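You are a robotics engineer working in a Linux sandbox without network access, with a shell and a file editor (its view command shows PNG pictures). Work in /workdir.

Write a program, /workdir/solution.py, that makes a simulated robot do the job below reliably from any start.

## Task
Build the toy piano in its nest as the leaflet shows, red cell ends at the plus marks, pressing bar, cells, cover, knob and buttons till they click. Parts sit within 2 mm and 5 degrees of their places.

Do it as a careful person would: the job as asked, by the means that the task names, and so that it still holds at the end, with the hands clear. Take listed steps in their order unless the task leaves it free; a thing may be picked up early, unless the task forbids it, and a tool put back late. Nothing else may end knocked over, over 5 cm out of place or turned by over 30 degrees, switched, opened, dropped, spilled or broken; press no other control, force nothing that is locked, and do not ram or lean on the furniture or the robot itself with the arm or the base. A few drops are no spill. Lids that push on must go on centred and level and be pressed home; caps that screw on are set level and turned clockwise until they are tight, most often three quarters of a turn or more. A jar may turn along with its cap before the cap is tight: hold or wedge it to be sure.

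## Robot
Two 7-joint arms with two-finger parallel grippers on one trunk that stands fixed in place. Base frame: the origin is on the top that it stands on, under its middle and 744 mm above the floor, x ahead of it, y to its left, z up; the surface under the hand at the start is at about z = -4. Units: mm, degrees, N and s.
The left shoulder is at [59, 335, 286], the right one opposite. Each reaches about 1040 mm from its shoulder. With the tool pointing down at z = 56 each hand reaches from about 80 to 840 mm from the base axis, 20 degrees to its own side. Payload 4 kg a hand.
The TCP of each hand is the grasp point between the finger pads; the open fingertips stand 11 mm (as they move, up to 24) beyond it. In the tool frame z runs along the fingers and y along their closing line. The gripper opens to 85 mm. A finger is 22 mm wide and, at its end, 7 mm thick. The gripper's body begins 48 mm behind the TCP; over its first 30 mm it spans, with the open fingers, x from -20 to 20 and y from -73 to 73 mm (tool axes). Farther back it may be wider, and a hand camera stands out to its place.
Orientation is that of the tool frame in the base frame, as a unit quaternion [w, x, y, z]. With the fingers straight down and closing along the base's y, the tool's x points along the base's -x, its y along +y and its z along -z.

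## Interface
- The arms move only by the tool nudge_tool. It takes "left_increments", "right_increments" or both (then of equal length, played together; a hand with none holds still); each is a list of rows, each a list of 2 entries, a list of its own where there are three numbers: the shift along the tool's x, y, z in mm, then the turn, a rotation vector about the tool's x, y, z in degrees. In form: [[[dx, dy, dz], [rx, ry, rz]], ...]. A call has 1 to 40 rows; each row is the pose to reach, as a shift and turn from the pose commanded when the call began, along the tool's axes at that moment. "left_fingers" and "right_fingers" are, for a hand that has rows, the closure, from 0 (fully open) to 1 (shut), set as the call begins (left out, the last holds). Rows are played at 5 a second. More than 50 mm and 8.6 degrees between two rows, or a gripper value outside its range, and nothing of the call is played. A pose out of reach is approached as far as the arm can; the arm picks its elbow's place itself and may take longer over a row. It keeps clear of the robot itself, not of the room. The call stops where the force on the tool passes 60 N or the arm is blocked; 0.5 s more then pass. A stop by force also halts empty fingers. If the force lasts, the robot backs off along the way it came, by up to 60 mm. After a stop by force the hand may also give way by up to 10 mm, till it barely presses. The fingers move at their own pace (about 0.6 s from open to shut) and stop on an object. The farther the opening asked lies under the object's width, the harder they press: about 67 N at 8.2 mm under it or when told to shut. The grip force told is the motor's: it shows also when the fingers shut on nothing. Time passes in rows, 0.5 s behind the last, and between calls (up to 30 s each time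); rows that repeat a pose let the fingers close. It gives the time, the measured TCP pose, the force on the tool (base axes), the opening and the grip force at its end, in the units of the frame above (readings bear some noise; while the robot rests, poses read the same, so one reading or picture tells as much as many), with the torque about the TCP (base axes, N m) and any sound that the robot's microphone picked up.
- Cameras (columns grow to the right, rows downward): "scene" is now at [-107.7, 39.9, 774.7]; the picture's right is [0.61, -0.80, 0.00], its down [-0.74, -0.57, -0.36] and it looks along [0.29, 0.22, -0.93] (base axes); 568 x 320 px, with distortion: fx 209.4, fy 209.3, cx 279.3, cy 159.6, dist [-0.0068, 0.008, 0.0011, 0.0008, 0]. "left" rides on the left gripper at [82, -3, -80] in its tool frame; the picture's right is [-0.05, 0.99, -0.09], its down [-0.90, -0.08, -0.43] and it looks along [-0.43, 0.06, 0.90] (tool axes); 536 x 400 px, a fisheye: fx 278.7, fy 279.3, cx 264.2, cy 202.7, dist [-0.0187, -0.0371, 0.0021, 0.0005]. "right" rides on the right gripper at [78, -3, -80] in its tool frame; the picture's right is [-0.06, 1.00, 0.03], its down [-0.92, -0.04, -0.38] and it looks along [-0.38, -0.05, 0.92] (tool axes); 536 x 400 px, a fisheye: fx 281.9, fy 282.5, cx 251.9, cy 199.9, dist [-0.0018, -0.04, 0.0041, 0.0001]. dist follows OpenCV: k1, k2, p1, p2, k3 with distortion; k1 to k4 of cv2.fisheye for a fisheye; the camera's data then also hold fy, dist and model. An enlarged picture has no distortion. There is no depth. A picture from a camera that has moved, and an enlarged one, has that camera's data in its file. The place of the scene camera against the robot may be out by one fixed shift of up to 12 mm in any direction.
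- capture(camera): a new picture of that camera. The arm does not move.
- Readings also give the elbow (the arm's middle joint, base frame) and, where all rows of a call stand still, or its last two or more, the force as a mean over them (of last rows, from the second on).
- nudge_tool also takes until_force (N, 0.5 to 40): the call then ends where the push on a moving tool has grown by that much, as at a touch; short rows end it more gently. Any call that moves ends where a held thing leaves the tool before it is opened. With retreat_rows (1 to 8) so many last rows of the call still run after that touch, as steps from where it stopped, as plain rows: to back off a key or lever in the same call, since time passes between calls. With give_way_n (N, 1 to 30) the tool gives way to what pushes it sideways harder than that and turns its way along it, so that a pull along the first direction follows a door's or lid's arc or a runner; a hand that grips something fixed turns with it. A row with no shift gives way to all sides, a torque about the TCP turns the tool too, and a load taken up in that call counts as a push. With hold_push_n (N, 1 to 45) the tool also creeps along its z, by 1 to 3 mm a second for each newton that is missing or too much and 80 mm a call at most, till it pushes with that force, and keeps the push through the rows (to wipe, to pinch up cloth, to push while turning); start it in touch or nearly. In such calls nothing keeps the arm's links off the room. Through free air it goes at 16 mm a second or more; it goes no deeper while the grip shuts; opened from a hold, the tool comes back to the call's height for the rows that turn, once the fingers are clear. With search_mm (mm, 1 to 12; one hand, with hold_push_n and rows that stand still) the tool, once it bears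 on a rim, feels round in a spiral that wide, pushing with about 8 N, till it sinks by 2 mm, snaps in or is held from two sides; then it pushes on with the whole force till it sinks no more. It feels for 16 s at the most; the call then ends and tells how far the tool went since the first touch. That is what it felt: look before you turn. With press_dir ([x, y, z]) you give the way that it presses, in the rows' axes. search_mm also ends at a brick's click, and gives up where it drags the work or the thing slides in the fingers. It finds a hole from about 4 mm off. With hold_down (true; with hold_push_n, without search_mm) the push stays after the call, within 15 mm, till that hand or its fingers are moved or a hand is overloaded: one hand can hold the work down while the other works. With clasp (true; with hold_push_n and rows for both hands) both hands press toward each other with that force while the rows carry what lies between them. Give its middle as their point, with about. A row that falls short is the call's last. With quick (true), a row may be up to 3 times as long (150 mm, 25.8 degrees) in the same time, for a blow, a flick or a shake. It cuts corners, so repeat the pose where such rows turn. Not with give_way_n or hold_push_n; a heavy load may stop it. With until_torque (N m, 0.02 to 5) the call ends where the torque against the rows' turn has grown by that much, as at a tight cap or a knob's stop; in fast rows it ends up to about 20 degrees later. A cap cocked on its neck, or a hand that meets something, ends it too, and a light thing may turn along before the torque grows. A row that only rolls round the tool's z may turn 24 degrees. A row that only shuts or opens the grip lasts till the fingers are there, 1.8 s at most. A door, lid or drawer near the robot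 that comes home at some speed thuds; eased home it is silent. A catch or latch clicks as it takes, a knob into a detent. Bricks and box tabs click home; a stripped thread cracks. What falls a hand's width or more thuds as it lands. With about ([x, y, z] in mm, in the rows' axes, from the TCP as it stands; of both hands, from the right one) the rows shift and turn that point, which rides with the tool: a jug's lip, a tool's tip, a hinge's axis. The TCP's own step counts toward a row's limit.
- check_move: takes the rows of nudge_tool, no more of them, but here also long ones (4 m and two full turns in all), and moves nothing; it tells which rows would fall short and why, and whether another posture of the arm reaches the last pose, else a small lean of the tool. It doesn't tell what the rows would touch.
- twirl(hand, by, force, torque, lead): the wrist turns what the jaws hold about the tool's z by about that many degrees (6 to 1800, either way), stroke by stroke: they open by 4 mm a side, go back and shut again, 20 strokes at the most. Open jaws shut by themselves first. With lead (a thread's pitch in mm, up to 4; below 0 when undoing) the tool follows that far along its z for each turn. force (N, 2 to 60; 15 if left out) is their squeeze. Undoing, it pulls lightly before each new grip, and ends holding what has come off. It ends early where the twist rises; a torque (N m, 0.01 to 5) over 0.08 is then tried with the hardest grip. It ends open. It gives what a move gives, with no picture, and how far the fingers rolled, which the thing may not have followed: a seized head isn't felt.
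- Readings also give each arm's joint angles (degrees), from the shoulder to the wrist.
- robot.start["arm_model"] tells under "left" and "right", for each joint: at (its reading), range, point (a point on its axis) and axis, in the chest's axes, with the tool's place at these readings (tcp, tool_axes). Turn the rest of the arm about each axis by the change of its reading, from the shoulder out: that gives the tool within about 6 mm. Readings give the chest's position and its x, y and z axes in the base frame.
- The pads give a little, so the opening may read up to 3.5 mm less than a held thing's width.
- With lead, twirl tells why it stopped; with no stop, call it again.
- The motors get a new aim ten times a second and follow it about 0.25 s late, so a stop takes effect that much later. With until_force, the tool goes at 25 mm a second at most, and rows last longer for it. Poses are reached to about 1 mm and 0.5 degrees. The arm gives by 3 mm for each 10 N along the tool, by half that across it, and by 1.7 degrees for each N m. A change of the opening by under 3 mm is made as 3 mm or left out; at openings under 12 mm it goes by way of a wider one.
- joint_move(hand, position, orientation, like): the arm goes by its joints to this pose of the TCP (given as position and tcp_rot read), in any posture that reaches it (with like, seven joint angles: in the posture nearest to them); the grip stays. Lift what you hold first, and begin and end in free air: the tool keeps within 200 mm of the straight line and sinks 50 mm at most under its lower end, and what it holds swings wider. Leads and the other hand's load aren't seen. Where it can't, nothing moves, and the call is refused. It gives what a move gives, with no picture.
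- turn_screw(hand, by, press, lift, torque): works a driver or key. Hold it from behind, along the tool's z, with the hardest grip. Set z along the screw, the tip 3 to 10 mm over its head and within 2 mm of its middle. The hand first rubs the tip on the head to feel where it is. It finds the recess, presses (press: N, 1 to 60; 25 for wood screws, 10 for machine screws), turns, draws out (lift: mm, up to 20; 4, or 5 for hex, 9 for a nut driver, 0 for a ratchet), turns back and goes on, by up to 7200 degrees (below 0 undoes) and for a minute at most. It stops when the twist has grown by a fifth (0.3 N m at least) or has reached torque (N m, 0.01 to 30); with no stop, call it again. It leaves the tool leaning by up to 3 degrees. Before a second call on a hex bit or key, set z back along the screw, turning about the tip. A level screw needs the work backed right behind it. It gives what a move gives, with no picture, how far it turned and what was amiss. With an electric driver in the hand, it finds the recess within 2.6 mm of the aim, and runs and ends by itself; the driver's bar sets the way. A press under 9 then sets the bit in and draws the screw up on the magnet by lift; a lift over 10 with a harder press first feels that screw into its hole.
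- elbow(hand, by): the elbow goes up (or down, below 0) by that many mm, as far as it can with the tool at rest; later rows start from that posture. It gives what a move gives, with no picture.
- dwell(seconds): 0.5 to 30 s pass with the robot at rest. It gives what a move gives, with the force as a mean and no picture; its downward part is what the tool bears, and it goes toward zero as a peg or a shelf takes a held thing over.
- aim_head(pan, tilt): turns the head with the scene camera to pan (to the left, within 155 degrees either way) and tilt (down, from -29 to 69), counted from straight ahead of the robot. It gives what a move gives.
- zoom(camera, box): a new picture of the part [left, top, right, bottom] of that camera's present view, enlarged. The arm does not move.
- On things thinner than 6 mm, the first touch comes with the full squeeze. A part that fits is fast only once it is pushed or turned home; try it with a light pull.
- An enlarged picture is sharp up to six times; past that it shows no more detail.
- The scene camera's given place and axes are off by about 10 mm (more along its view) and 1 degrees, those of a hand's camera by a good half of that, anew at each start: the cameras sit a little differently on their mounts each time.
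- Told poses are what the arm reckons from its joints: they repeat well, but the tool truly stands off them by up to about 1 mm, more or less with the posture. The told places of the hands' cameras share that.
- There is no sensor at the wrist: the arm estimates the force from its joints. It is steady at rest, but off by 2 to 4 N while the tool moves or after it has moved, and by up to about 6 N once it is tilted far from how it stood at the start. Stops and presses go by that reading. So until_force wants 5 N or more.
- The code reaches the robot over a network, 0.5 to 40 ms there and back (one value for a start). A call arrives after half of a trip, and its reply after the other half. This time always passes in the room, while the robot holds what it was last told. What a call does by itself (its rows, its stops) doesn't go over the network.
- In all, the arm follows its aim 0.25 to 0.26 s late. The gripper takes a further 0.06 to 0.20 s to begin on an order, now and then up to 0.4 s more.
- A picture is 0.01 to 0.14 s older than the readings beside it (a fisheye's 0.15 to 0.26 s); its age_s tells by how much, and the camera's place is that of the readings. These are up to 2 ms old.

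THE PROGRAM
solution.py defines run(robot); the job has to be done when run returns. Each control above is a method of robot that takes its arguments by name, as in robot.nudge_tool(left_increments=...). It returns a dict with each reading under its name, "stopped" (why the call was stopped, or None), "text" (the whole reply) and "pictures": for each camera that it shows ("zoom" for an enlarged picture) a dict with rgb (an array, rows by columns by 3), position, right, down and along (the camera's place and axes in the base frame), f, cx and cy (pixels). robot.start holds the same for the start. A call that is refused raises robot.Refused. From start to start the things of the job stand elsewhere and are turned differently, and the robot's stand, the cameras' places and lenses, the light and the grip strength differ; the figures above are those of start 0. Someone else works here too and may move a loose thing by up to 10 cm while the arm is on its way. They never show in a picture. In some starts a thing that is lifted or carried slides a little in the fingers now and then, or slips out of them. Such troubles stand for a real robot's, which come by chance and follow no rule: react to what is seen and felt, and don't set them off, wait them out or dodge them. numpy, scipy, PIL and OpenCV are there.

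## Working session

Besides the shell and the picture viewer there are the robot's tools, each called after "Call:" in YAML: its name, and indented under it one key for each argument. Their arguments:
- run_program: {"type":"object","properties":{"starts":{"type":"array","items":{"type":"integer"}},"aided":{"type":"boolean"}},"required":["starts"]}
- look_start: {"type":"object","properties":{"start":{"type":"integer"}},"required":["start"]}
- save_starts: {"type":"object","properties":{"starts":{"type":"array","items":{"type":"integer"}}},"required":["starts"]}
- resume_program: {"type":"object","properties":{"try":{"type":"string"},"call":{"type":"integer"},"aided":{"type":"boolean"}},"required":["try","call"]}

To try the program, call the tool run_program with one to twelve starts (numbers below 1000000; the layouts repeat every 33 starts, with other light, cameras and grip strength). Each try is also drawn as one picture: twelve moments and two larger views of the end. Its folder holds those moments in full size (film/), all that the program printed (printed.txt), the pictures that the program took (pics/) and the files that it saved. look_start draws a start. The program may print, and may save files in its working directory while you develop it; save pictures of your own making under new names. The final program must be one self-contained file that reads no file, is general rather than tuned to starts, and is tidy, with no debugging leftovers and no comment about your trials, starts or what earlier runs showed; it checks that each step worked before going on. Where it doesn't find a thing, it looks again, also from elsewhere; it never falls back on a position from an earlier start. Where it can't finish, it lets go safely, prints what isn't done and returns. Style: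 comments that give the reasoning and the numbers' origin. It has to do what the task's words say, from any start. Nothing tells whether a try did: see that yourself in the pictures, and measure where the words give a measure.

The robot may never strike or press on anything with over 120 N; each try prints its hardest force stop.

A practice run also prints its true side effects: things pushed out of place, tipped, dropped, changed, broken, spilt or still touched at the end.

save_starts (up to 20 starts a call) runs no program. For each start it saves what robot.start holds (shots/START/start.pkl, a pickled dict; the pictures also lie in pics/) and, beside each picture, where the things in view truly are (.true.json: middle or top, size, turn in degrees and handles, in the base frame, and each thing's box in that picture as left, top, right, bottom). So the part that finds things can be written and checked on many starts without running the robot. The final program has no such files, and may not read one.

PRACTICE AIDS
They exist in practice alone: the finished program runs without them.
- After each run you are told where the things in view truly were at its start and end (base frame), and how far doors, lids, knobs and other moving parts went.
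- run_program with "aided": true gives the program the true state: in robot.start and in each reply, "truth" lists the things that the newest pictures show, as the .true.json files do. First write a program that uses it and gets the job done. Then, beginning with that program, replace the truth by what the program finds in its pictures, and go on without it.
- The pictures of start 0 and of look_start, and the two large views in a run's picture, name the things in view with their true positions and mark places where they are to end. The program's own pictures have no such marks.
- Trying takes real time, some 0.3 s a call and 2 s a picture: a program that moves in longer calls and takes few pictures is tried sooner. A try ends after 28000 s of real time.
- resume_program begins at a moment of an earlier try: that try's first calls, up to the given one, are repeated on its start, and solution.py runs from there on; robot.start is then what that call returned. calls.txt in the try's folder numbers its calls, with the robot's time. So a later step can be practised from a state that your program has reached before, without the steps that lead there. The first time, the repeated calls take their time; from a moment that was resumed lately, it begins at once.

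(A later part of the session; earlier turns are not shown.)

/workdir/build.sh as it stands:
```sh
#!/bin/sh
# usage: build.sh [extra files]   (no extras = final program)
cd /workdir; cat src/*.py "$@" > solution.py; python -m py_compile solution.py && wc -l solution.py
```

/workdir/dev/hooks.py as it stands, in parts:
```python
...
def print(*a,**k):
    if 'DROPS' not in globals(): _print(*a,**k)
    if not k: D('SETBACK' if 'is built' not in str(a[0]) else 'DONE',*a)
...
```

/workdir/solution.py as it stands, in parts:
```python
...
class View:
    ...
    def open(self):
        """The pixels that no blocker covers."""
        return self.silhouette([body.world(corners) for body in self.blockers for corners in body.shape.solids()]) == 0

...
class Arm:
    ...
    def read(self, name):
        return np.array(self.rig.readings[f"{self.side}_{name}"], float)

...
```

```bash
cd /workdir && sed -n '2400,2975p' solution.py
```

```text
            yield from (part.home @ turn(Z * yaw) @ resting for yaw in (0, 180))
        spots = [shift(x, y, self.room.table) for x in range(160, 660, 25) for y in range(-400, 401, 25)]
        spots.sort(key=lambda T: max(abs(np.linalg.norm((T[:3, 3] - arm.shoulder)[:2]) - 440) for arm in self.arms))
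        margin = 20 if max(hi - lo) < 110 else 10
        patch = np.array(list(itertools.product(*(span((b - a) / 2 + margin, 2) for a, b in zip(lo[:2], hi)), [0])))
        # The cover's top is as plain as the table.
        taken = [self.base] + [body for known in self.sightings.values() for body in known if body.score > 0.5]
        for T, yaw in itertools.product(spots, range(0, 360, 30)):
            x, y, z = apply(T @ turn(Z * yaw), patch).T
            pose = T @ turn(Z * yaw) @ resting
            if (self.bare[np.int32(x / 2), np.int32(y / 2 + 275)].all() and self.room.clearance(np.c_[x, y, z, 0 * z]) > 0
                    and not any(covers(body, Body(shape, pose)) for body in taken)):
                yield pose


def covers(body, other, margin=5):
    """Whether the other one's middle lies on the body, seen from above."""
    lo, hi = body.shape.corners()[[0, -1], :2]
    return bool(np.all(np.abs(body.local(other.middle)[:2] - (lo + hi) / 2) < (hi - lo) / 2 + margin))


# ---------------------------------------------------------------------------
# The job.
# ---------------------------------------------------------------------------
def from_side(wanted):
    """The cost of a camera's place, for a look from that direction."""
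    return lambda arm, T, direction: np.linalg.norm(direction - wanted) + arm.effort(T) / 150


class Job:
    def __init__(self, rig, arms):
        self.rig, self.arms = rig, arms
        base = base_from_head(self.rig)
        columns = [(*arm.shoulder[:2], 63) for arm in self.arms] + [(-45, 0, 63)]
        self.room = Room(-4, base.pose @ shift(0, 235, -FLOOR_HEIGHT), columns)
        for arm, other in zip(self.arms, self.arms[::-1]):
            arm.room, arm.other = self.room, other
        # The arm that has the base at the handier distance measures it; the other one then only its own camera.
        first = min(self.arms, key=lambda arm: abs(np.linalg.norm((base.pose[:3, 3] - arm.shoulder)[:2]) - 400))
        base, redness = calibrate(first, base, (40, 40, 12, 5, 0.06), 3)
        self.room.table = base.pose[2, 3] - FLOOR_HEIGHT
        self.room.leaflet = base.pose @ shift(0, 243, -FLOOR_HEIGHT)
        base, more = calibrate(first.other, base, (0.7, 0.7, 0.7, 0.1, 0.001), 2)
        sheet, hues = read_leaflet(self.arms)
        self.room.leaflet = flat(*sheet.pose[:2, 3], self.room.table, yaw_of(base.pose))
        self.parts = parts_list(hues, redness + more)
        self.piano = base       # the base with all that is built in so far
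        self.table = Table(self.arms, base, self.parts)

    def seat(self, part, piano=None):
        piano = piano or self.piano
        pose = piano.pose @ part.seat
        pose[:3, 3] = piano.world(part.seat[:3, 3])
        return Body(part.kind.laid, pose, piano.scale)

    # Looking and planning ------------------------------------------------
    def look_from(self, body, cost):
        """A picture of the body from the cheapest place, by cost(arm, pose, the direction toward the camera)."""
        size = body.size
        places = [(arm, T, unit((T @ arm.mount)[:3, 3] - body.middle)) for arm in self.arms
                  for T in arm.outlooks(body.middle, 185 + 0.35 * size, 4 + size / 17)]
        places.sort(key=lambda place: cost(*place))
        # Where there is no way to one place, there is mostly none to its neighbours.
        for arm, T, _ in places[:2] + places[3::4]:
            with suppress(Setback):
                arm.travel(T, WIDE)
                return arm, arm.look(around(body.middle, size / 2 + 35))
        raise Setback("no camera can get over it")

    def settle(self, part, guess, arm, view, found):
        """Takes the best of what was found for the part, or notes that it is not at the guessed place."""
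        refuted = self.table.refuted[part.looks]

        def least(body):
            """Out of all attitudes, some will match half of the edges of nearly anything.

            Once it has been sought in vain a few times, a poorer match has to do. A tray's rim makes
            a poor match for a long part; but those do not roll, and are not moved by over 100 mm.
            """
            far = np.interp(apart(body, part.body), (120, 300), (0.11 * (part.kind is BAR), 0.25))
            return (0.33 if not part.astray else 0.33 + far if part.kind.long else 0.57) - 0.04 * min(len(refuted), 3)

        found = [body for body in found if body.score > least(body) and self.table.loose(part, body) and self.table.could_be(part, body)]
        part.located = bool(found)
        if not found:
            refuted.append(guess)
            if not part.astray and (part.kind.long or len(refuted) > 2):
                # It may have been knocked over, and then looks that sought it upright count for nothing.
                part.astray = True
                refuted.clear()
            self.table.look_about(arm, guess)
            raise Setback("it is not where it was thought to be")
        part.body = max(found, key=lambda body: body.score - apart(body, guess) / 300)
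        self.table.note(view, part.body.middle, part.kind.size / 2)
        self.table.forget(part.body)

    def inspect(self, part, rough):
        """Looks at an upright part from above, with the hand that is likely to take it, turned about as it will be then."""
        kind = part.kind
        carry = best_carry(*(holds(self.arms, kind, kind.grips, body, TAKE_GAP) for body in (rough, self.seat(part))), part.failures)

        # A lamp's reflection can wash out a glossy top, so each look after a miss is from another side.
        misses = len(self.table.refuted[part.looks])
        sight = turn(X * 14 * min(misses, 1)) @ turn(Z * 137 * misses)

        def cost(arm, T, direction):
            likely = carry.manner and arm is carry.manner.arm
            return tilt_of(sight @ toward(direction)) + (gap(T, rough.pose @ carry.take)[1] / 12 if likely else arm.effort(T) / 4 + 20)

        arm, view = self.look_from(rough, cost)
        found = spot(view, part, self.room.table, rough.scale, rough.middle, 30, [replace(rough, score=1.0)])
        self.settle(part, rough, arm, view, found)
        if kind is BAR:
            return [view, self.look_across(part, view)]
        part.body = best_fit(kind, part.body, [view], freedom(kind, 3, 5, 8), widths=(2, 1.2, 0.6, 0.3, 0.2))
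        return [view]

    def look_across(self, part, above):
        """From above, the plain bar hardly shows how high its ends are, and one of them may have come off its rail."""
        across = turn(Z * yaw_of(part.body.pose))[:3, 1]
        _, view = self.look_from(part.body, from_side(unit(Z - 0.55 * across * np.sign(across @ self.piano.pose[:3, 1]))))
        part.body = racked_bar(part.body, [above, view], self.room.table)
        return view

    def examine(self, part, rough):
        """Looks at a part that may lie anyhow, from above and from both sides."""
        across = rough.pose[:3, 0 if part.kind is KEY else 1] * (1, 1, 0)
        views = []
        for wanted in (unit(Z + 0.55 * unit(across)), unit(Z - 0.55 * unit(across)), Z):
            arm, view = self.look_from(rough, from_side(wanted))
            views.insert(0, view)
        self.settle(part, rough, arm, view, [fallen(views, part, rough, self.piano)])
        return views

    def plan(self, part, views):
        """The next carry, and the free spot where it ends if the seat is easier to get to from there."""
        kind, body = part.kind, part.body
        near, piano = part.bumps + self.table.neighbours(body), None
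        if covers(self.piano, body, 20) and not kind.long:
            # In there, each millimetre counts. Found in the same pictures, part and piano share their errors.
            piano = fit(self.piano, views, (1, 1, 0.5, 0, 0, 0, 0), [body])
        else:
            near.append(self.piano)
        grips = kind.grips + (roomy_grips(kind.grips[0], body, near) if part.astray and kind in (BOARD, BAR) else [])

        def hindrance(T, *openings):
            """The fingers may stop a little short. On the piano, its model tells what is in the way better than a picture or a bump.

            The edges seen beside it, or beside a long part, are mostly those of the nest and the rack, which are low.
            """
            crowd = np.sqrt(sum(crowding(raised(T, 1 + len(openings) / 2), opening, near) for opening in openings))
            if covers(self.piano, body, -15):
                return crowd * (3 if piano else 12)
            return crowd * 12 + min(clutter(views[0], body, T, max(openings)), 30 if piano and part.astray or kind.size > 150 else 200)

        def hindrance_at_start(T, width, opening):
            return hindrance(T, opening) + (max(tightness(T, width, piano), tightness(T, opening, piano)) if piano else 0)

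        start = {}
        if tilt_of(body.pose) < 25:
            start = holds(self.arms, kind, grips, body, TAKE_GAP, hindrance_at_start)
            start = {manner: (cost + part.slip_cost(manner.tilt), grasp) for manner, (cost, grasp) in start.items()}
        # Beside the speaker's ring, a finger's link would pass over the wall by a hair's breadth only.
        sag = shift(Z * -2.5 * (kind is SPEAKER))
        end = holds(self.arms, kind, grips, self.seat(part).carried(shift(Z * kind.drop)), LEAVE_GAP,
                    lambda T, width, opening: 40 * np.sqrt(crowding(sag @ T, opening, [self.piano])))
        direct = best_carry(start, end, part.failures)
        options = [(direct.cost, direct, None)]
        least = [min((cost for cost, _ in ways.values()), default=np.inf) for ways in (start, end)]
        # Each detour makes the next one dearer, the more so for a long part, which mostly goes back to its rack.
        # The thin board is hard to get off the bare table, so it goes there only as a last resort.
        detour = DETOUR * (1 + part.detours * (3 if kind.long else 1))
        if direct.cost > sum(least) + detour and (kind is not BOARD or direct.cost > 400):
            for pose in itertools.islice(self.table.free_spots(part, np.eye(4)), 0, 200, 5):
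                there = holds(self.arms, kind, grips, replace(body, pose=pose), TAKE_GAP)
                first, second = best_carry(start, there, part.failures), best_carry(there, end, part.failures)
                options.append((first.cost + second.cost + detour, first, pose))
                if options[-1][0] < sum(least) + detour + 8:
                    break
        if part.astray or not start:
            pinches = between_fins(kind.pinches, body, self.piano) if kind.long and covers(self.piano, body) else kind.pinches
            pinch = best_pinch(self.arms, part, pinches, hindrance, piano)
            options.append((pinch.cost + detour + least[1], pinch, None))
        x, y, z = apply(inv(self.room.leaflet), body.middle)
        # A poor match may be the rack's rim, and the rack must stay where it is.
        if kind is BAR and abs(x) < 212 and y > -25 and body.score > 0.3:
            # While an end is still on its rail, one hand mostly gets it.
            cost = sum(beyond_end(arm, body)[0] for arm in self.arms) / 2 + 200 * (z > 9 and not part.failures)
            options.append((cost + 100 * part.failures.count(CLASP), Carry(cost, CLASP, None, None), None))
        if kind is CELL and covers(self.piano, body, -15) and self.piano.local(body.middle)[2] < 9:
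            # On the base's floor. A grasp costs that much where the piano is almost sure to stop the fingers.
            options.append((270 + 40 * part.failures.count(DRAG), Carry(0, DRAG, None, None), None))
        cost, carry, pose = min(options, key=lambda option: option[0])
        if cost == np.inf:
            raise Setback("no hand can get at it")
        return carry, pose

    # Taking --------------------------------------------------------------
    def take(self, part, carry, views):
        arm, grip, kind, body = carry.manner.arm, carry.manner.grip, part.kind, part.body
        T, width = body.pose_at(grip.place[0]) @ carry.take, grip.width * body.scale
        arm.travel(raised(T, 45), width + carry.spare)
        if arm.feel(raised(T, grip.depth + 16)) > 4:
            raise Setback("the hand met something above it")
        # This last picture, at a slant, gives the height, and shows whether the part is still there.
        views = views + [arm.look(body.world(body.shape.corners() * 1.1 + np.sign(body.shape.corners()) * 10))]
        body = fit(sighted(body, views[0]), views, (1, 1, 6, 0, 0, 0, 0), search=(0, 0, span(9, 0.5), 0, 0, 0, 0))
        body = best_fit(kind, centred(body), views, freedom(kind, 1, 1, 3), [self.piano])
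        if not part.astray:
            # From above alone, a part that leans on something may seem to lean the other way.
            level = replace(body, pose=flat(*body.pose[:3, 3], yaw_of(body.pose)))
            spread = np.multiply(freedom(kind, 2, 5, min(1000 / kind.size, 15))[:6], (1, 1, 1, 1, 1, 0.3))
            body = second_opinion(kind, body, level, spread, views, freedom(kind, 1, 1, 3), [self.piano])
        body = fit(body, views[-1:], freedom(kind, 0.7, 0.2, 0.3), [self.piano], widths=(0.8, 0.5, 0.3, 0.2))
        if body.score < (0.45 if part.astray else 0.6):
            raise Setback("it does not lie as it was seen")
        part.body = body
        if part.home is None:
            part.home = flat(*body.pose[:3, 3], yaw_of(body.pose))
        T = body.pose_at(grip.place[0]) @ carry.take
        if arm.clearance(T) < -10:
            raise Setback("the hand has no room to take it that way")
        # The lower finger of a leaning hand meets the table early.
        sunk = self.room.table - apply(T, finger_points(arm.opening))[:, 2].min()
        slack = max(grip.slack, (3.5 + kind.long) * part.astray, sunk + 2)
        # Where the thin board lies askew between the pads, they have to get past its lower edge as well.
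        deeper = abs(body.pose[:3, 1] @ T[:3, 2]) * width / 2 * (kind is BOARD)
        if arm.feel(raised(T, grip.depth + 5)) > 3 or arm.feel(raised(T, -deeper), 3) > slack + deeper:
            part.bumps.append(Body(fingertip_marks(arm.opening), arm.pose))
            raise Setback("the fingers met something beside it")
        if arm.pose[2, 3] > T[2, 3] - deeper + 0.7:
            # Pressed on what it lies on with 10 to 15 N, the pads do not ride up over a thin part.
            arm.move(shift(Z * (-4 if kind is BOARD else -2.5)) @ arm.aim)
        try:
            arm.close_on(width, kind.squeeze)
        finally:
            if arm.opening > width + 3:
                part.bumps.append(Body(fingertip_marks(arm.opening), raised(arm.pose, 5)))
        # The pads centre it and square it up; what else the hand was off by stays.
< truncated lines 240-281 >
... 3 or helper.feel(shift(Z * -6) @ U, 2) < 2:
                raise Setback("the other hand does not bear on the key bar")
            helper.press(35, hold_down=True)
            arm.move(shift(Z * 20) @ arm.aim, 1)
            if not arm.holding or arm.read("ft_force")[2] < -10:
                arm.release(LEAVE_GAP)
                raise Setback("the catch does not let go of it")
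            arm.load = load
        finally:
            helper.ease()
            helper.move(helper.aim @ shift(Z * -90), 12)

    def hand_over(self, kind, giver, T, pinch, grasp):
        """The other hand takes the part in the air, from its top side."""
        taker, width = giver.other, pinch.width * giver.load.scale
        giver.travel(T)
        U = giver.pose @ giver.load.pose @ grasp
        taker.parked = False
        taker.fly(U @ shift(Z * -90), width + MEET_GAP)
        try:
            if taker.feel(U) > 3:
                raise Setback("the hands do not get close enough to each other")
            taker.close_on(width, kind.squeeze)
            taker.load, taker.droop, giver.load = replace(giver.load, pose=inv(grasp)), 2 * kind.droop, None
        finally:
            free = giver if taker.load else taker
            free.grip(free.opening + MEET_GAP)
            free.move(free.aim @ shift(Z * -90), 12)

    def lift_out(self, part):
        """No finger fits behind a bar that lies at the leaflet's foot. So both hands clasp its ends, and put it back on its rack."""
        (left, right), body = self.arms, part.body
        poses = [beyond_end(arm, body)[1] for arm in self.arms]
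        up = Z * max(0, self.room.table + BAR.rest - body.world(body.shape.corners())[:, 2].min())
        forward = self.room.leaflet[:3, 1] * -45
        right.park()
        for arm, T in zip(self.arms, poses):
            arm.parked = False
            arm.fly(T, 0)
            if arm.feel(shift(Z * 15) @ T) > 3 or arm.feel(T, 3) > 6:
                raise Setback("the fingers met something beyond its end")
        clasp = partial(left.together, hold_push_n=12, clasp=True)
        try:
            clasp(0 * Z)
            if abs(gap(left.pose, right.pose)[0] - (244 * body.scale + 20)) > 13:
                raise Setback("the hands do not get hold of its ends")
            for way in (up + Z * 5, forward, Z * -4):
                clasp(way)
                part.body = part.body.carried(shift(way))
            part.astray, part.bumps, part.failures = True, [], []
        finally:
            left.together(0 * Z, apart=18)
            left.together(Z * 30)

    def drag(self, part):
        """Where no fingers get round a cell, they draw it along by its top, by half the 36 mm from clip to clip.

        A clip may block it, so they draw toward the piano's middle and away from it by turns.
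        """
        axis = unit(part.body.pose[:3, 0] * (1, 1, 0))
        way = axis * np.copysign(18, axis @ (part.body.middle - self.piano.middle)) * (-1) ** part.failures.count(DRAG)
        arm = self.bear_on(part, lambda T: tightness(T, 0, self.piano))
        arm.press(8, way)
        arm.move(shift(Z * 25) @ arm.aim, 8)
        part.body, part.bumps = part.body.carried(shift(way)), []

    # Setting down --------------------------------------------------------
    def set_aside(self, part, arm, pose):
        T = pose @ inv(arm.load.pose)
        arm.travel(T)
        if arm.feel(shift(Z * 12) @ T) > 3:
            raise Setback("something is in the way on the free spot")
        arm.feel(shift(Z * -6) @ T, 2)
        part.body, part.bumps = replace(arm.load, pose=pose), []
        part.astray |= part.kind.long
        arm.release(TAKE_GAP)

    def put_down(self, part, arm):
        """Sets the held part on a free spot: upright if the grasp allows, else as it lay."""
        attitude = np.eye(4) if stands_up(inv(arm.load.pose)) else turn(rotvec(turn(Z * -yaw_of(part.body.pose)) @ part.body.pose))
        spots = list(itertools.islice(self.table.free_spots(part, attitude), 300))
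        costs = [arm.strain(WIDE, pose @ inv(arm.load.pose), shift(Z * 90) @ pose @ inv(arm.load.pose))
                 + i / 10 + 200 * (part.kind is BOARD and i > 1) for i, pose in enumerate(spots)]
        if min(costs, default=np.inf) == np.inf:
            raise Setback("there is no free spot to set it down")
        self.set_aside(part, arm, spots[int(np.argmin(costs))])

    def measure(self, part, arm):
        """Finds the held part and the piano in the same pictures, so that the arm's own errors cancel; gives the seat."""
        kind, expected = part.kind, arm.load.carried(arm.pose)
        views = arm.look_over(expected) + [arm.look(around(self.seat(part).middle, 75))]
        expected = replace(expected, pivot=inv(arm.load.pose) @ shift(Z * 20))
        doubt, widths = (2, 0.5, 1, 1, 3, 0 if kind.repeat == ROUND else 1, 0), (0.8, 0.5, 0.3, 0.2)
        load = best_fit(kind, expected, views, doubt, widths=widths, search=(span(4, 0.5), 0, span(2, 0.5), 0, span(3, 0.5), 0, 0))
        # It may have slid or swung in the plane of the pads.
        load = second_opinion(kind, load, load, (6, 0, 4, 0, 8, 0), views, doubt)
        if load.score < 0.4:
            raise Setback("it does not sit in the fingers as it was taken")
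        arm.load = load.carried(inv(arm.pose))
        return self.seat(part, fit(self.piano, views, (0.7, 0.7, 0.5, 0.1, 0.1, 0.15, 0), [load], widths=widths))

    def lined_up(self, part, arm):
        """Whether the held part is right over its seat: it sinks just as well where it has slid off beside its pins."""
        seat = self.measure(part, arm)
        return part.kind.misfit(arm.load.carried(arm.pose), seat, np.inf) < 3

    def insert(self, part, arm):
        """Lowers the held part onto its pins or into its rim by feel, presses it if it should click, and lets go."""
        kind, seat = part.kind, self.seat(part)

        def target(height):
            return shift(Z * height) @ seat.pose @ inv(arm.load.pose)

        def jammed():
            return arm.pose[2, 3] > target(max(kind.drop + 1.5, kind.entry - 3.5))[2, 3]

        if kind.long:
            carry_askew(arm, target(kind.entry + 20))
        if kind in (SPEAKER, CELL) and not covers(self.piano, part.body, -20):
            carry_round(arm, target(kind.entry + 20), self.piano)
        arm.travel(target(kind.entry + 20))
        arm.move(target(kind.entry + 20), 12)
        seat = self.measure(part, arm)
        for attempt in range(3):
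            arm.feel(target(kind.entry + 4))
            seat = self.measure(part, arm)
            arm.move(target(kind.entry + 2))
            arm.feel(target(kind.drop or -1.5), 2)
            if not jammed():
                break
            if attempt:
                arm.press(10, search_mm=3)
                if self.rig.clicked or not jammed() and self.lined_up(part, arm):
                    break
            arm.ease()
            arm.feel(shift(Z * (target(kind.entry + 4) - arm.aim)[2, 3]) @ arm.aim)
        else:
            raise Setback("it jams above its seat")
        if kind.clicks:
            # Pushed harder than they squeeze, the pads would slide down the part.
            with suppress(Setback):
                arm.press_till_click(min(float(arm.read("grip_force")) + 6, 45))
        arm.release(LEAVE_GAP)

    def check_seat(self, part, arm, proud):
        """Looks whether the part lies on its seat, or up to that far above it. One picture tells the height to 2 mm."""
        seat = self.seat(part)
        self.room.allow_for(seat)
        arm.move(arm.aloft(arm.aim))
        arm.grip(70)
        views, widths = arm.look_over(seat), (0.8, 0.5, 0.3, 0.2)
        piano = fit(self.piano, views, (0.7, 0.7, 0.5, 0.1, 0.1, 0.15, 0), [seat], widths=widths)
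        seat = self.seat(part, piano)
        refit = partial(best_fit, BAR) if part.kind is BAR else fit
        part.body = refit(centred(seat), views, freedom(part.kind, 1, 1, 2), [piano],
                          search=(span(2, 0.5), span(2, 0.5), np.arange(-1, proud + 3, 0.5), 0, 0, 0, 0))
        if part.body.score < 0.6 or part.kind.misfit(part.body, seat, proud) > 3 + proud / 4:
            part.astray = True
            raise Setback("it has come to lie off its seat")

    def bear_on(self, part, hindrance=lambda T: 0):
        """Sets shut fingertips on the middle of the part's top, or toward a cell's higher end; gives the arm.

        Upright, their flat ends keep it level; tilted, they bear with one corner, and may cock it.
        """
        uphill = np.clip(80 * part.body.pose[2, 0], -14, 14) * (part.kind is CELL)
        top = part.body.world((uphill, part.kind.grips[0].place[1], part.kind.shape.corners()[-1, 2]))
        options = []
        for arm, heading, tilt in itertools.product(self.arms, range(0, 360, 15), (0, 3, 10, 20, 30, 40)):
            T = shift(top) @ bearing_pose(heading, tilt)
            options.append((10 * tilt + arm.strain(0, T, shift(Z * 70) @ T) + arm.effort(T) + hindrance(T), arm, T))
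        cost, arm, T = min(options, key=lambda option: option[0])
        if cost == np.inf:
            raise Setback("no finger can get at it")
        arm.travel(shift(Z * 12) @ T, 0)
        arm.feel(shift(Z * 12) @ T)
        arm.feel(shift(Z * -4) @ T, 2)
        return arm

    def press_home(self, part):
        arm = self.bear_on(part)
        arm.press_till_click(50)
        arm.ease()
        arm.move(shift(Z * 25) @ arm.aim, 8)
        if not self.rig.clicked:
            if part.kind is BAR and part.astray and BAR.misfit(part.body, self.seat(part)) < 2.5:
                # It looks the same from below, and goes down just as far, but clicks only the right way up.
                part.body = turned(part.body, DOWN)
            part.astray = True
            raise Setback("it does not click")

    # One part after the other --------------------------------------------
    def advance(self, part):
        """Takes the part once, and brings it to its seat or to a better place."""
        self.table.tune(part)
        rough = part.body
        if not part.located:
            rough, part.bumps = self.table.next_sighting(part), []
            part.body = part.body or rough
        views = (self.examine if part.astray else self.inspect)(part, rough)
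        if part.kind.misfit(part.body, self.seat(part), 4 * part.kind.clicks) < 2.5 and part.dropped == part.kind.clicks:
            # What has merely fallen onto its seat is lifted and set down properly, unless a catch has hold of it.
            if part.kind.clicks:
                part.dropped = False
                self.press_home(part)
            part.seated = True
            return
        if self.cocked(part) and part.presses < 2:
            # It may click before it lies level, so it is looked at again afterwards, like one that has fallen there.
            part.presses += 1
            part.dropped = True
            return self.press_home(part)
        carry, aside = self.plan(part, views)
        part.failures.append(carry.manner)
        if carry.manner == CLASP:
            return self.lift_out(part)
        if carry.manner == DRAG:
            return self.drag(part)
        arm = carry.manner.arm
        part.dropped = self.rig.clicked = False
        self.take(part, carry, views)
        if self.caught(part):
            self.pull_out(arm)
        elif covers(self.piano, part.body, -10):
            self.try_lift(part, arm)
        part.detours += isinstance(carry.manner.grip, Pinch) or aside is not None
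        if isinstance(carry.manner.grip, Pinch):
            if not stands_up(carry.leave) and (place := meeting(arm, part.kind)):
                self.hand_over(part.kind, arm, *place)
                arm = arm.other
            self.put_down(part, arm)
        elif aside is not None:
            self.set_aside(part, arm, aside)
        else:
            self.insert(part, arm)
            if not part.kind.clicks:
                self.check_seat(part, arm, 0)
            elif not self.rig.clicked:
                self.check_seat(part, arm, 4)
                self.press_home(part)
            part.seated = True
        part.failures.pop()

    def let_go(self, part):
        """Leaves both hands empty and clear, whatever went wrong."""
        for arm in sorted(self.arms, key=lambda arm: arm.load is not None):
            if arm.load and arm.holding:
                with suppress(Setback):
                    arm.ease()
                    self.put_down(part, arm)
            if arm.load and arm.holding:
                with suppress(Setback):
                    arm.feel(shift(Z * (self.room.table - arm.aim[2, 3])) @ arm.aim, 10)
            if arm.load:
                last = arm.load.carried(arm.pose)
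                part.body = Body(last.shape, flat(*last.pose[:2, 3], self.room.table + 20, yaw_of(last.pose)), last.scale)
                part.astray, part.bumps = True, []
                part.dropped = (last.pose - self.seat(part).pose)[2, 3] > 30
            if arm.load or arm.aloft(arm.pose)[2, 3] > arm.pose[2, 3] + 10:
                arm.release(LEAVE_GAP)

    def install(self, part):
        setbacks, self.rig.clicked = 0, False
        for _ in range(16):
            try:
                self.advance(part)
            except Setback as setback:
                print(f"{part.name}: {setback}")
                with suppress(Setback):
                    self.let_go(part)
                setbacks += 1
                part.astray |= setbacks > 4
                # Pulling at a part that has clicked home would lift the piano out of its nest.
                part.seated = part.kind.clicks and self.rig.clicked and not part.dropped
            if part.seated:
                self.piano = replace(self.piano, shape=self.piano.shape.joined(part.kind.laid, part.seat[:3, 3]))
                self.room.allow_for(self.piano)
                return
        raise Lost(f"the {part.name} could not be fitted")

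    def misplaced(self):
        """Of the parts that still show, the names of those that a last look does not find on their seats."""
        arm, view = self.look_from(self.piano, from_side(Z))
        piano = fit(self.piano, [view], (2, 2, 0.5, 0, 0, 0.5, 0), search=(span(3, 0.5), span(3, 0.5), 0, 0, 0, 0, 0))
        seats = {part: self.seat(part, piano) for part in self.parts if part.kind in (KEY, COVER, KNOB, BUTTON)}
        for part, seat in seats.items():
            others = [other for other in seats.values() if other is not seat]
            body = fit(centred(seat), [arm.look(around(seat.middle, seat.size / 2))], freedom(part.kind, 1, 0, 1), others)
            if body.score < 0.55 or part.kind.misfit(body, seat) > 2:
                yield part.name

    def build(self):
        while self.table.unseen.mean() > 0.1 and self.table.survey(1):
            pass
        try:
            for part in self.parts:
```

```bash
cd /workdir && cat dev/b.sh; sed -n '462,482p' runs/087_start354/calls.txt; cat runs/087_start354/printed.txt | head; ls runs/089_start354; dev/b.sh 'UPTO=14; SEATED=13; TRIES=5; FALL=("cell 2",402,-41,0)' 089_start354 72; wc -l solution.py
```

```text
#!/bin/sh
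# b.sh 'python settings' [run ck]   dev build
cd /workdir; printf '\n%s\n' "$1" > /tmp/opts.py
[ -n "$2" ] && python -c "
import base64,zlib;print('CK=',base64.b64encode(zlib.compress(open('runs/$2/ck$3.pkl','rb').read())))" >> /tmp/opts.py
./build.sh /tmp/opts.py dev/hooks.py
462 835.3 s nudge_tool
463 835.4 s zoom
464 842.7 s nudge_tool
465 844.7 s nudge_tool
466 844.7 s zoom
467 846.3 s nudge_tool
468 848.0 s nudge_tool
469 849.5 s nudge_tool
470 853.7 s nudge_tool
471 856.3 s nudge_tool
472 857.8 s nudge_tool
473 859.2 s nudge_tool
474 863.2 s nudge_tool
475 866.7 s nudge_tool
476 866.7 s zoom
477 870.6 s nudge_tool
478 874.3 s nudge_tool
479 877.5 s elbow
480 878.7 s nudge_tool
481 878.7 s zoom
482 882.0 s nudge_tool
blue key: it does not lie as it was seen
cell 2: it slipped out of the fingers
cell 2: it is not where it was thought to be
cell 3: it is not where it was thought to be
cell 3: it is not where it was thought to be
cell 3: it is not where it was thought to be
cell 3: it is not where it was thought to be
cell 3: it is not where it was thought to be
cell 3: it is not where it was thought to be
cell 3: it is not where it was thought to be
calls.txt
ck72.pkl
dev.txt
film
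film.png
log.pkl
pics
printed.txt
solution.py
3156 solution.py
3156 solution.py
```

Call:
resume_program:
  try: "087_start354"
  call: 474

```text
start 354: the program ran to its end; ended at 1012 s after 79 calls; force stops 0; side effects: none; picture: runs/102_start354/film.png
truly, at the start (base frame, mm): contact board middle [391.0, -198.0, 13.0], turned 102.0 degrees; dome strip middle [443.0, -194.0, 14.0], turned -87.0 degrees; red piano key middle [388.0, 25.0, 10.0], turned -84.0 degrees; orange piano key middle [206.0, 148.0, 10.0], turned 127.0 degrees; yellow piano key middle [93.0, 124.0, 6.0], turned -160.0 degrees; green piano key middle [242.0, 67.0, 10.0], turned 112.0 degrees; teal piano key middle [544.0, 89.0, 6.0], turned 56.0 degrees; blue piano key middle [303.0, 223.0, 10.0], turned -106.0 degrees; purple piano key middle [210.0, 12.0, 10.0], turned -97.0 degrees; pink piano key middle [367.0, 148.0, 10.0], turned 67.0 degrees; large speaker middle [465.0, -384.0, 12.0], turned 60.0 degrees; key bar middle [497.0, -195.0, 17.0], turned 90.0 degrees; dry cell middle [354.0, -432.0, 16.0], turned -78.0 degrees; dry cell middle [373.0, -520.0, 16.0], turned -78.0 degrees; dry cell middle [344.0, -671.0, 6.0], turned -101.0 degrees; piano cover middle [94.0, -524.0, 23.0], turned 20.0 degrees
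truly, at the end (base frame, mm): contact board middle [199.0, -206.0, 13.0], turned 92.0 degrees; dome strip middle [199.0, -205.0, 19.0], turned 92.0 degrees; red piano key middle [224.0, -104.0, 30.0], turned -88.0 degrees; orange piano key middle [225.0, -133.0, 30.0], turned -88.0 degrees; yellow piano key middle [225.0, -162.0, 30.0], turned -87.0 degrees; green piano key middle [227.0, -190.0, 30.0], turned -88.0 degrees; teal piano key middle [229.0, -219.0, 30.0], turned -87.0 degrees; blue piano key middle [229.0, -248.0, 30.0], turned -87.0 degrees; purple piano key middle [231.0, -276.0, 30.0], turned -88.0 degrees; pink piano key middle [232.0, -305.0, 30.0], turned -87.0 degrees; large speaker middle [309.0, -103.0, 17.0], turned 19.0 degrees; key bar middle [273.0, -202.0, 41.0], turned 93.0 degrees; dry cell middle [316.0, -219.0, 22.0], turned -88.0 degrees; dry cell middle [313.0, -164.0, 22.0], turned -87.0 degrees; dry cell middle [344.0, -671.0, 6.0], turned -101.0 degrees; piano cover middle [94.0, -524.0, 23.0], turned 20.0 degrees
All parts are fitted, but these do not look right: cover, purple knob, red button, yellow button, green button.
```

```bash
cd /workdir && ./build.sh && cmp solution.py runs/101_start365/solution.py && echo identical; python - <<'EOF'
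import ast,re,collections
s=open('/workdir/solution.py').read(); t=ast.parse(s)
c=collections.Counter(re.findall(r'[A-Za-z_]\w*',s))
names=[n.name for n in ast.walk(t) if isinstance(n,(ast.FunctionDef,ast.ClassDef))]
names+=[x.id for n in t.body if isinstance(n,ast.Assign) for tt in n.targets for x in ast.walk(tt) if isinstance(x,ast.Name)]
names+=[a.asname or a.name for n in t.body if isinstance(n,(ast.Import,ast.ImportFrom)) for a in n.names]
print('used once only:',[n for n in names if c[n]<2])
print([ast.unparse(n) for n in t.body if isinstance(n,(ast.Import,ast.ImportFrom))])
EOF
grep -n -i -E "truth|aided|trial|practice|TODO|debug|pickle|imwrite|np\.load|np\.save" solution.py; grep -n "print(" solution.py; sed -n 1,25p solution.py; grep -c slipped runs/101_*/printed.txt; grep -h -v "piano is built" runs/101_*/printed.txt | sed 's/.*: //' | sort | uniq -c
```

```text
2996 solution.py
identical
used once only: []
['import copy', 'import itertools', 'import re', 'from contextlib import suppress', 'from dataclasses import dataclass, field, replace', 'from functools import cache, cached_property, lru_cache, partial', 'import cv2', 'import numpy as np', 'from scipy.ndimage import binary_erosion', 'from scipy.optimize import least_squares, linear_sum_assignment', 'from scipy.spatial.transform import Rotation']
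2947:                print(f"{part.name}: {setback}")
2978:            print(f"All parts are fitted, but these do not look right: {doubtful}." if doubtful else "The piano is built.")
2980:            print(f"All parts are fitted, but there was no last look: {setback}.")
2982:            print(f"Stopped, as {loss}. Not fitted: {', '.join(part.name for part in self.parts if not part.seated)}.")
2995:            print(f"Setting up: {setback}")
2996:    print("Nothing is built.")
"""Builds the toy piano in its nest, in the leaflet's order.

Every thing of the kit has a wire model that is fitted to the edges in the hand cameras' pictures.
The base is measured first, which also tells how the cameras truly sit; the leaflet then gives the
order of the colours, and the base's marks give the way round of the cells. Each part is looked at,
taken in a grasp that also suits its seat, measured again in the fingers together with the piano,
lowered by feel, and checked by its click or by a last look. A step that fails raises a Setback:
the hands let go safely, and the part is sought anew, however it has come to lie.

Units are mm, degrees, N and s.
"""
import copy
import itertools
import re
from contextlib import suppress
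from dataclasses import dataclass, field, replace
from functools import cache, cached_property, lru_cache, partial

import cv2
import numpy as np
from scipy.ndimage import binary_erosion
from scipy.optimize import least_squares, linear_sum_assignment
from scipy.spatial.transform import Rotation

# ---------------------------------------------------------------------------
runs/101_start365/printed.txt:0
runs/101_start366/printed.txt:1
runs/101_start367/printed.txt:3
runs/101_start368/printed.txt:1
runs/101_start369/printed.txt:0
runs/101_start370/printed.txt:2
runs/101_start371/printed.txt:0
runs/101_start372/printed.txt:2
runs/101_start373/printed.txt:1
runs/101_start374/printed.txt:0
runs/101_start375/printed.txt:0
runs/101_start376/printed.txt:0
      2 it does not lie as it was seen
     10 it slipped out of the fingers
      1 the fingers closed to 18.0 mm with 3 N on a part 22.5 mm wide
      1 the fingers closed to 18.8 mm with 0 N on a part 22.5 mm wide
      2 the fingers met something beside it
```

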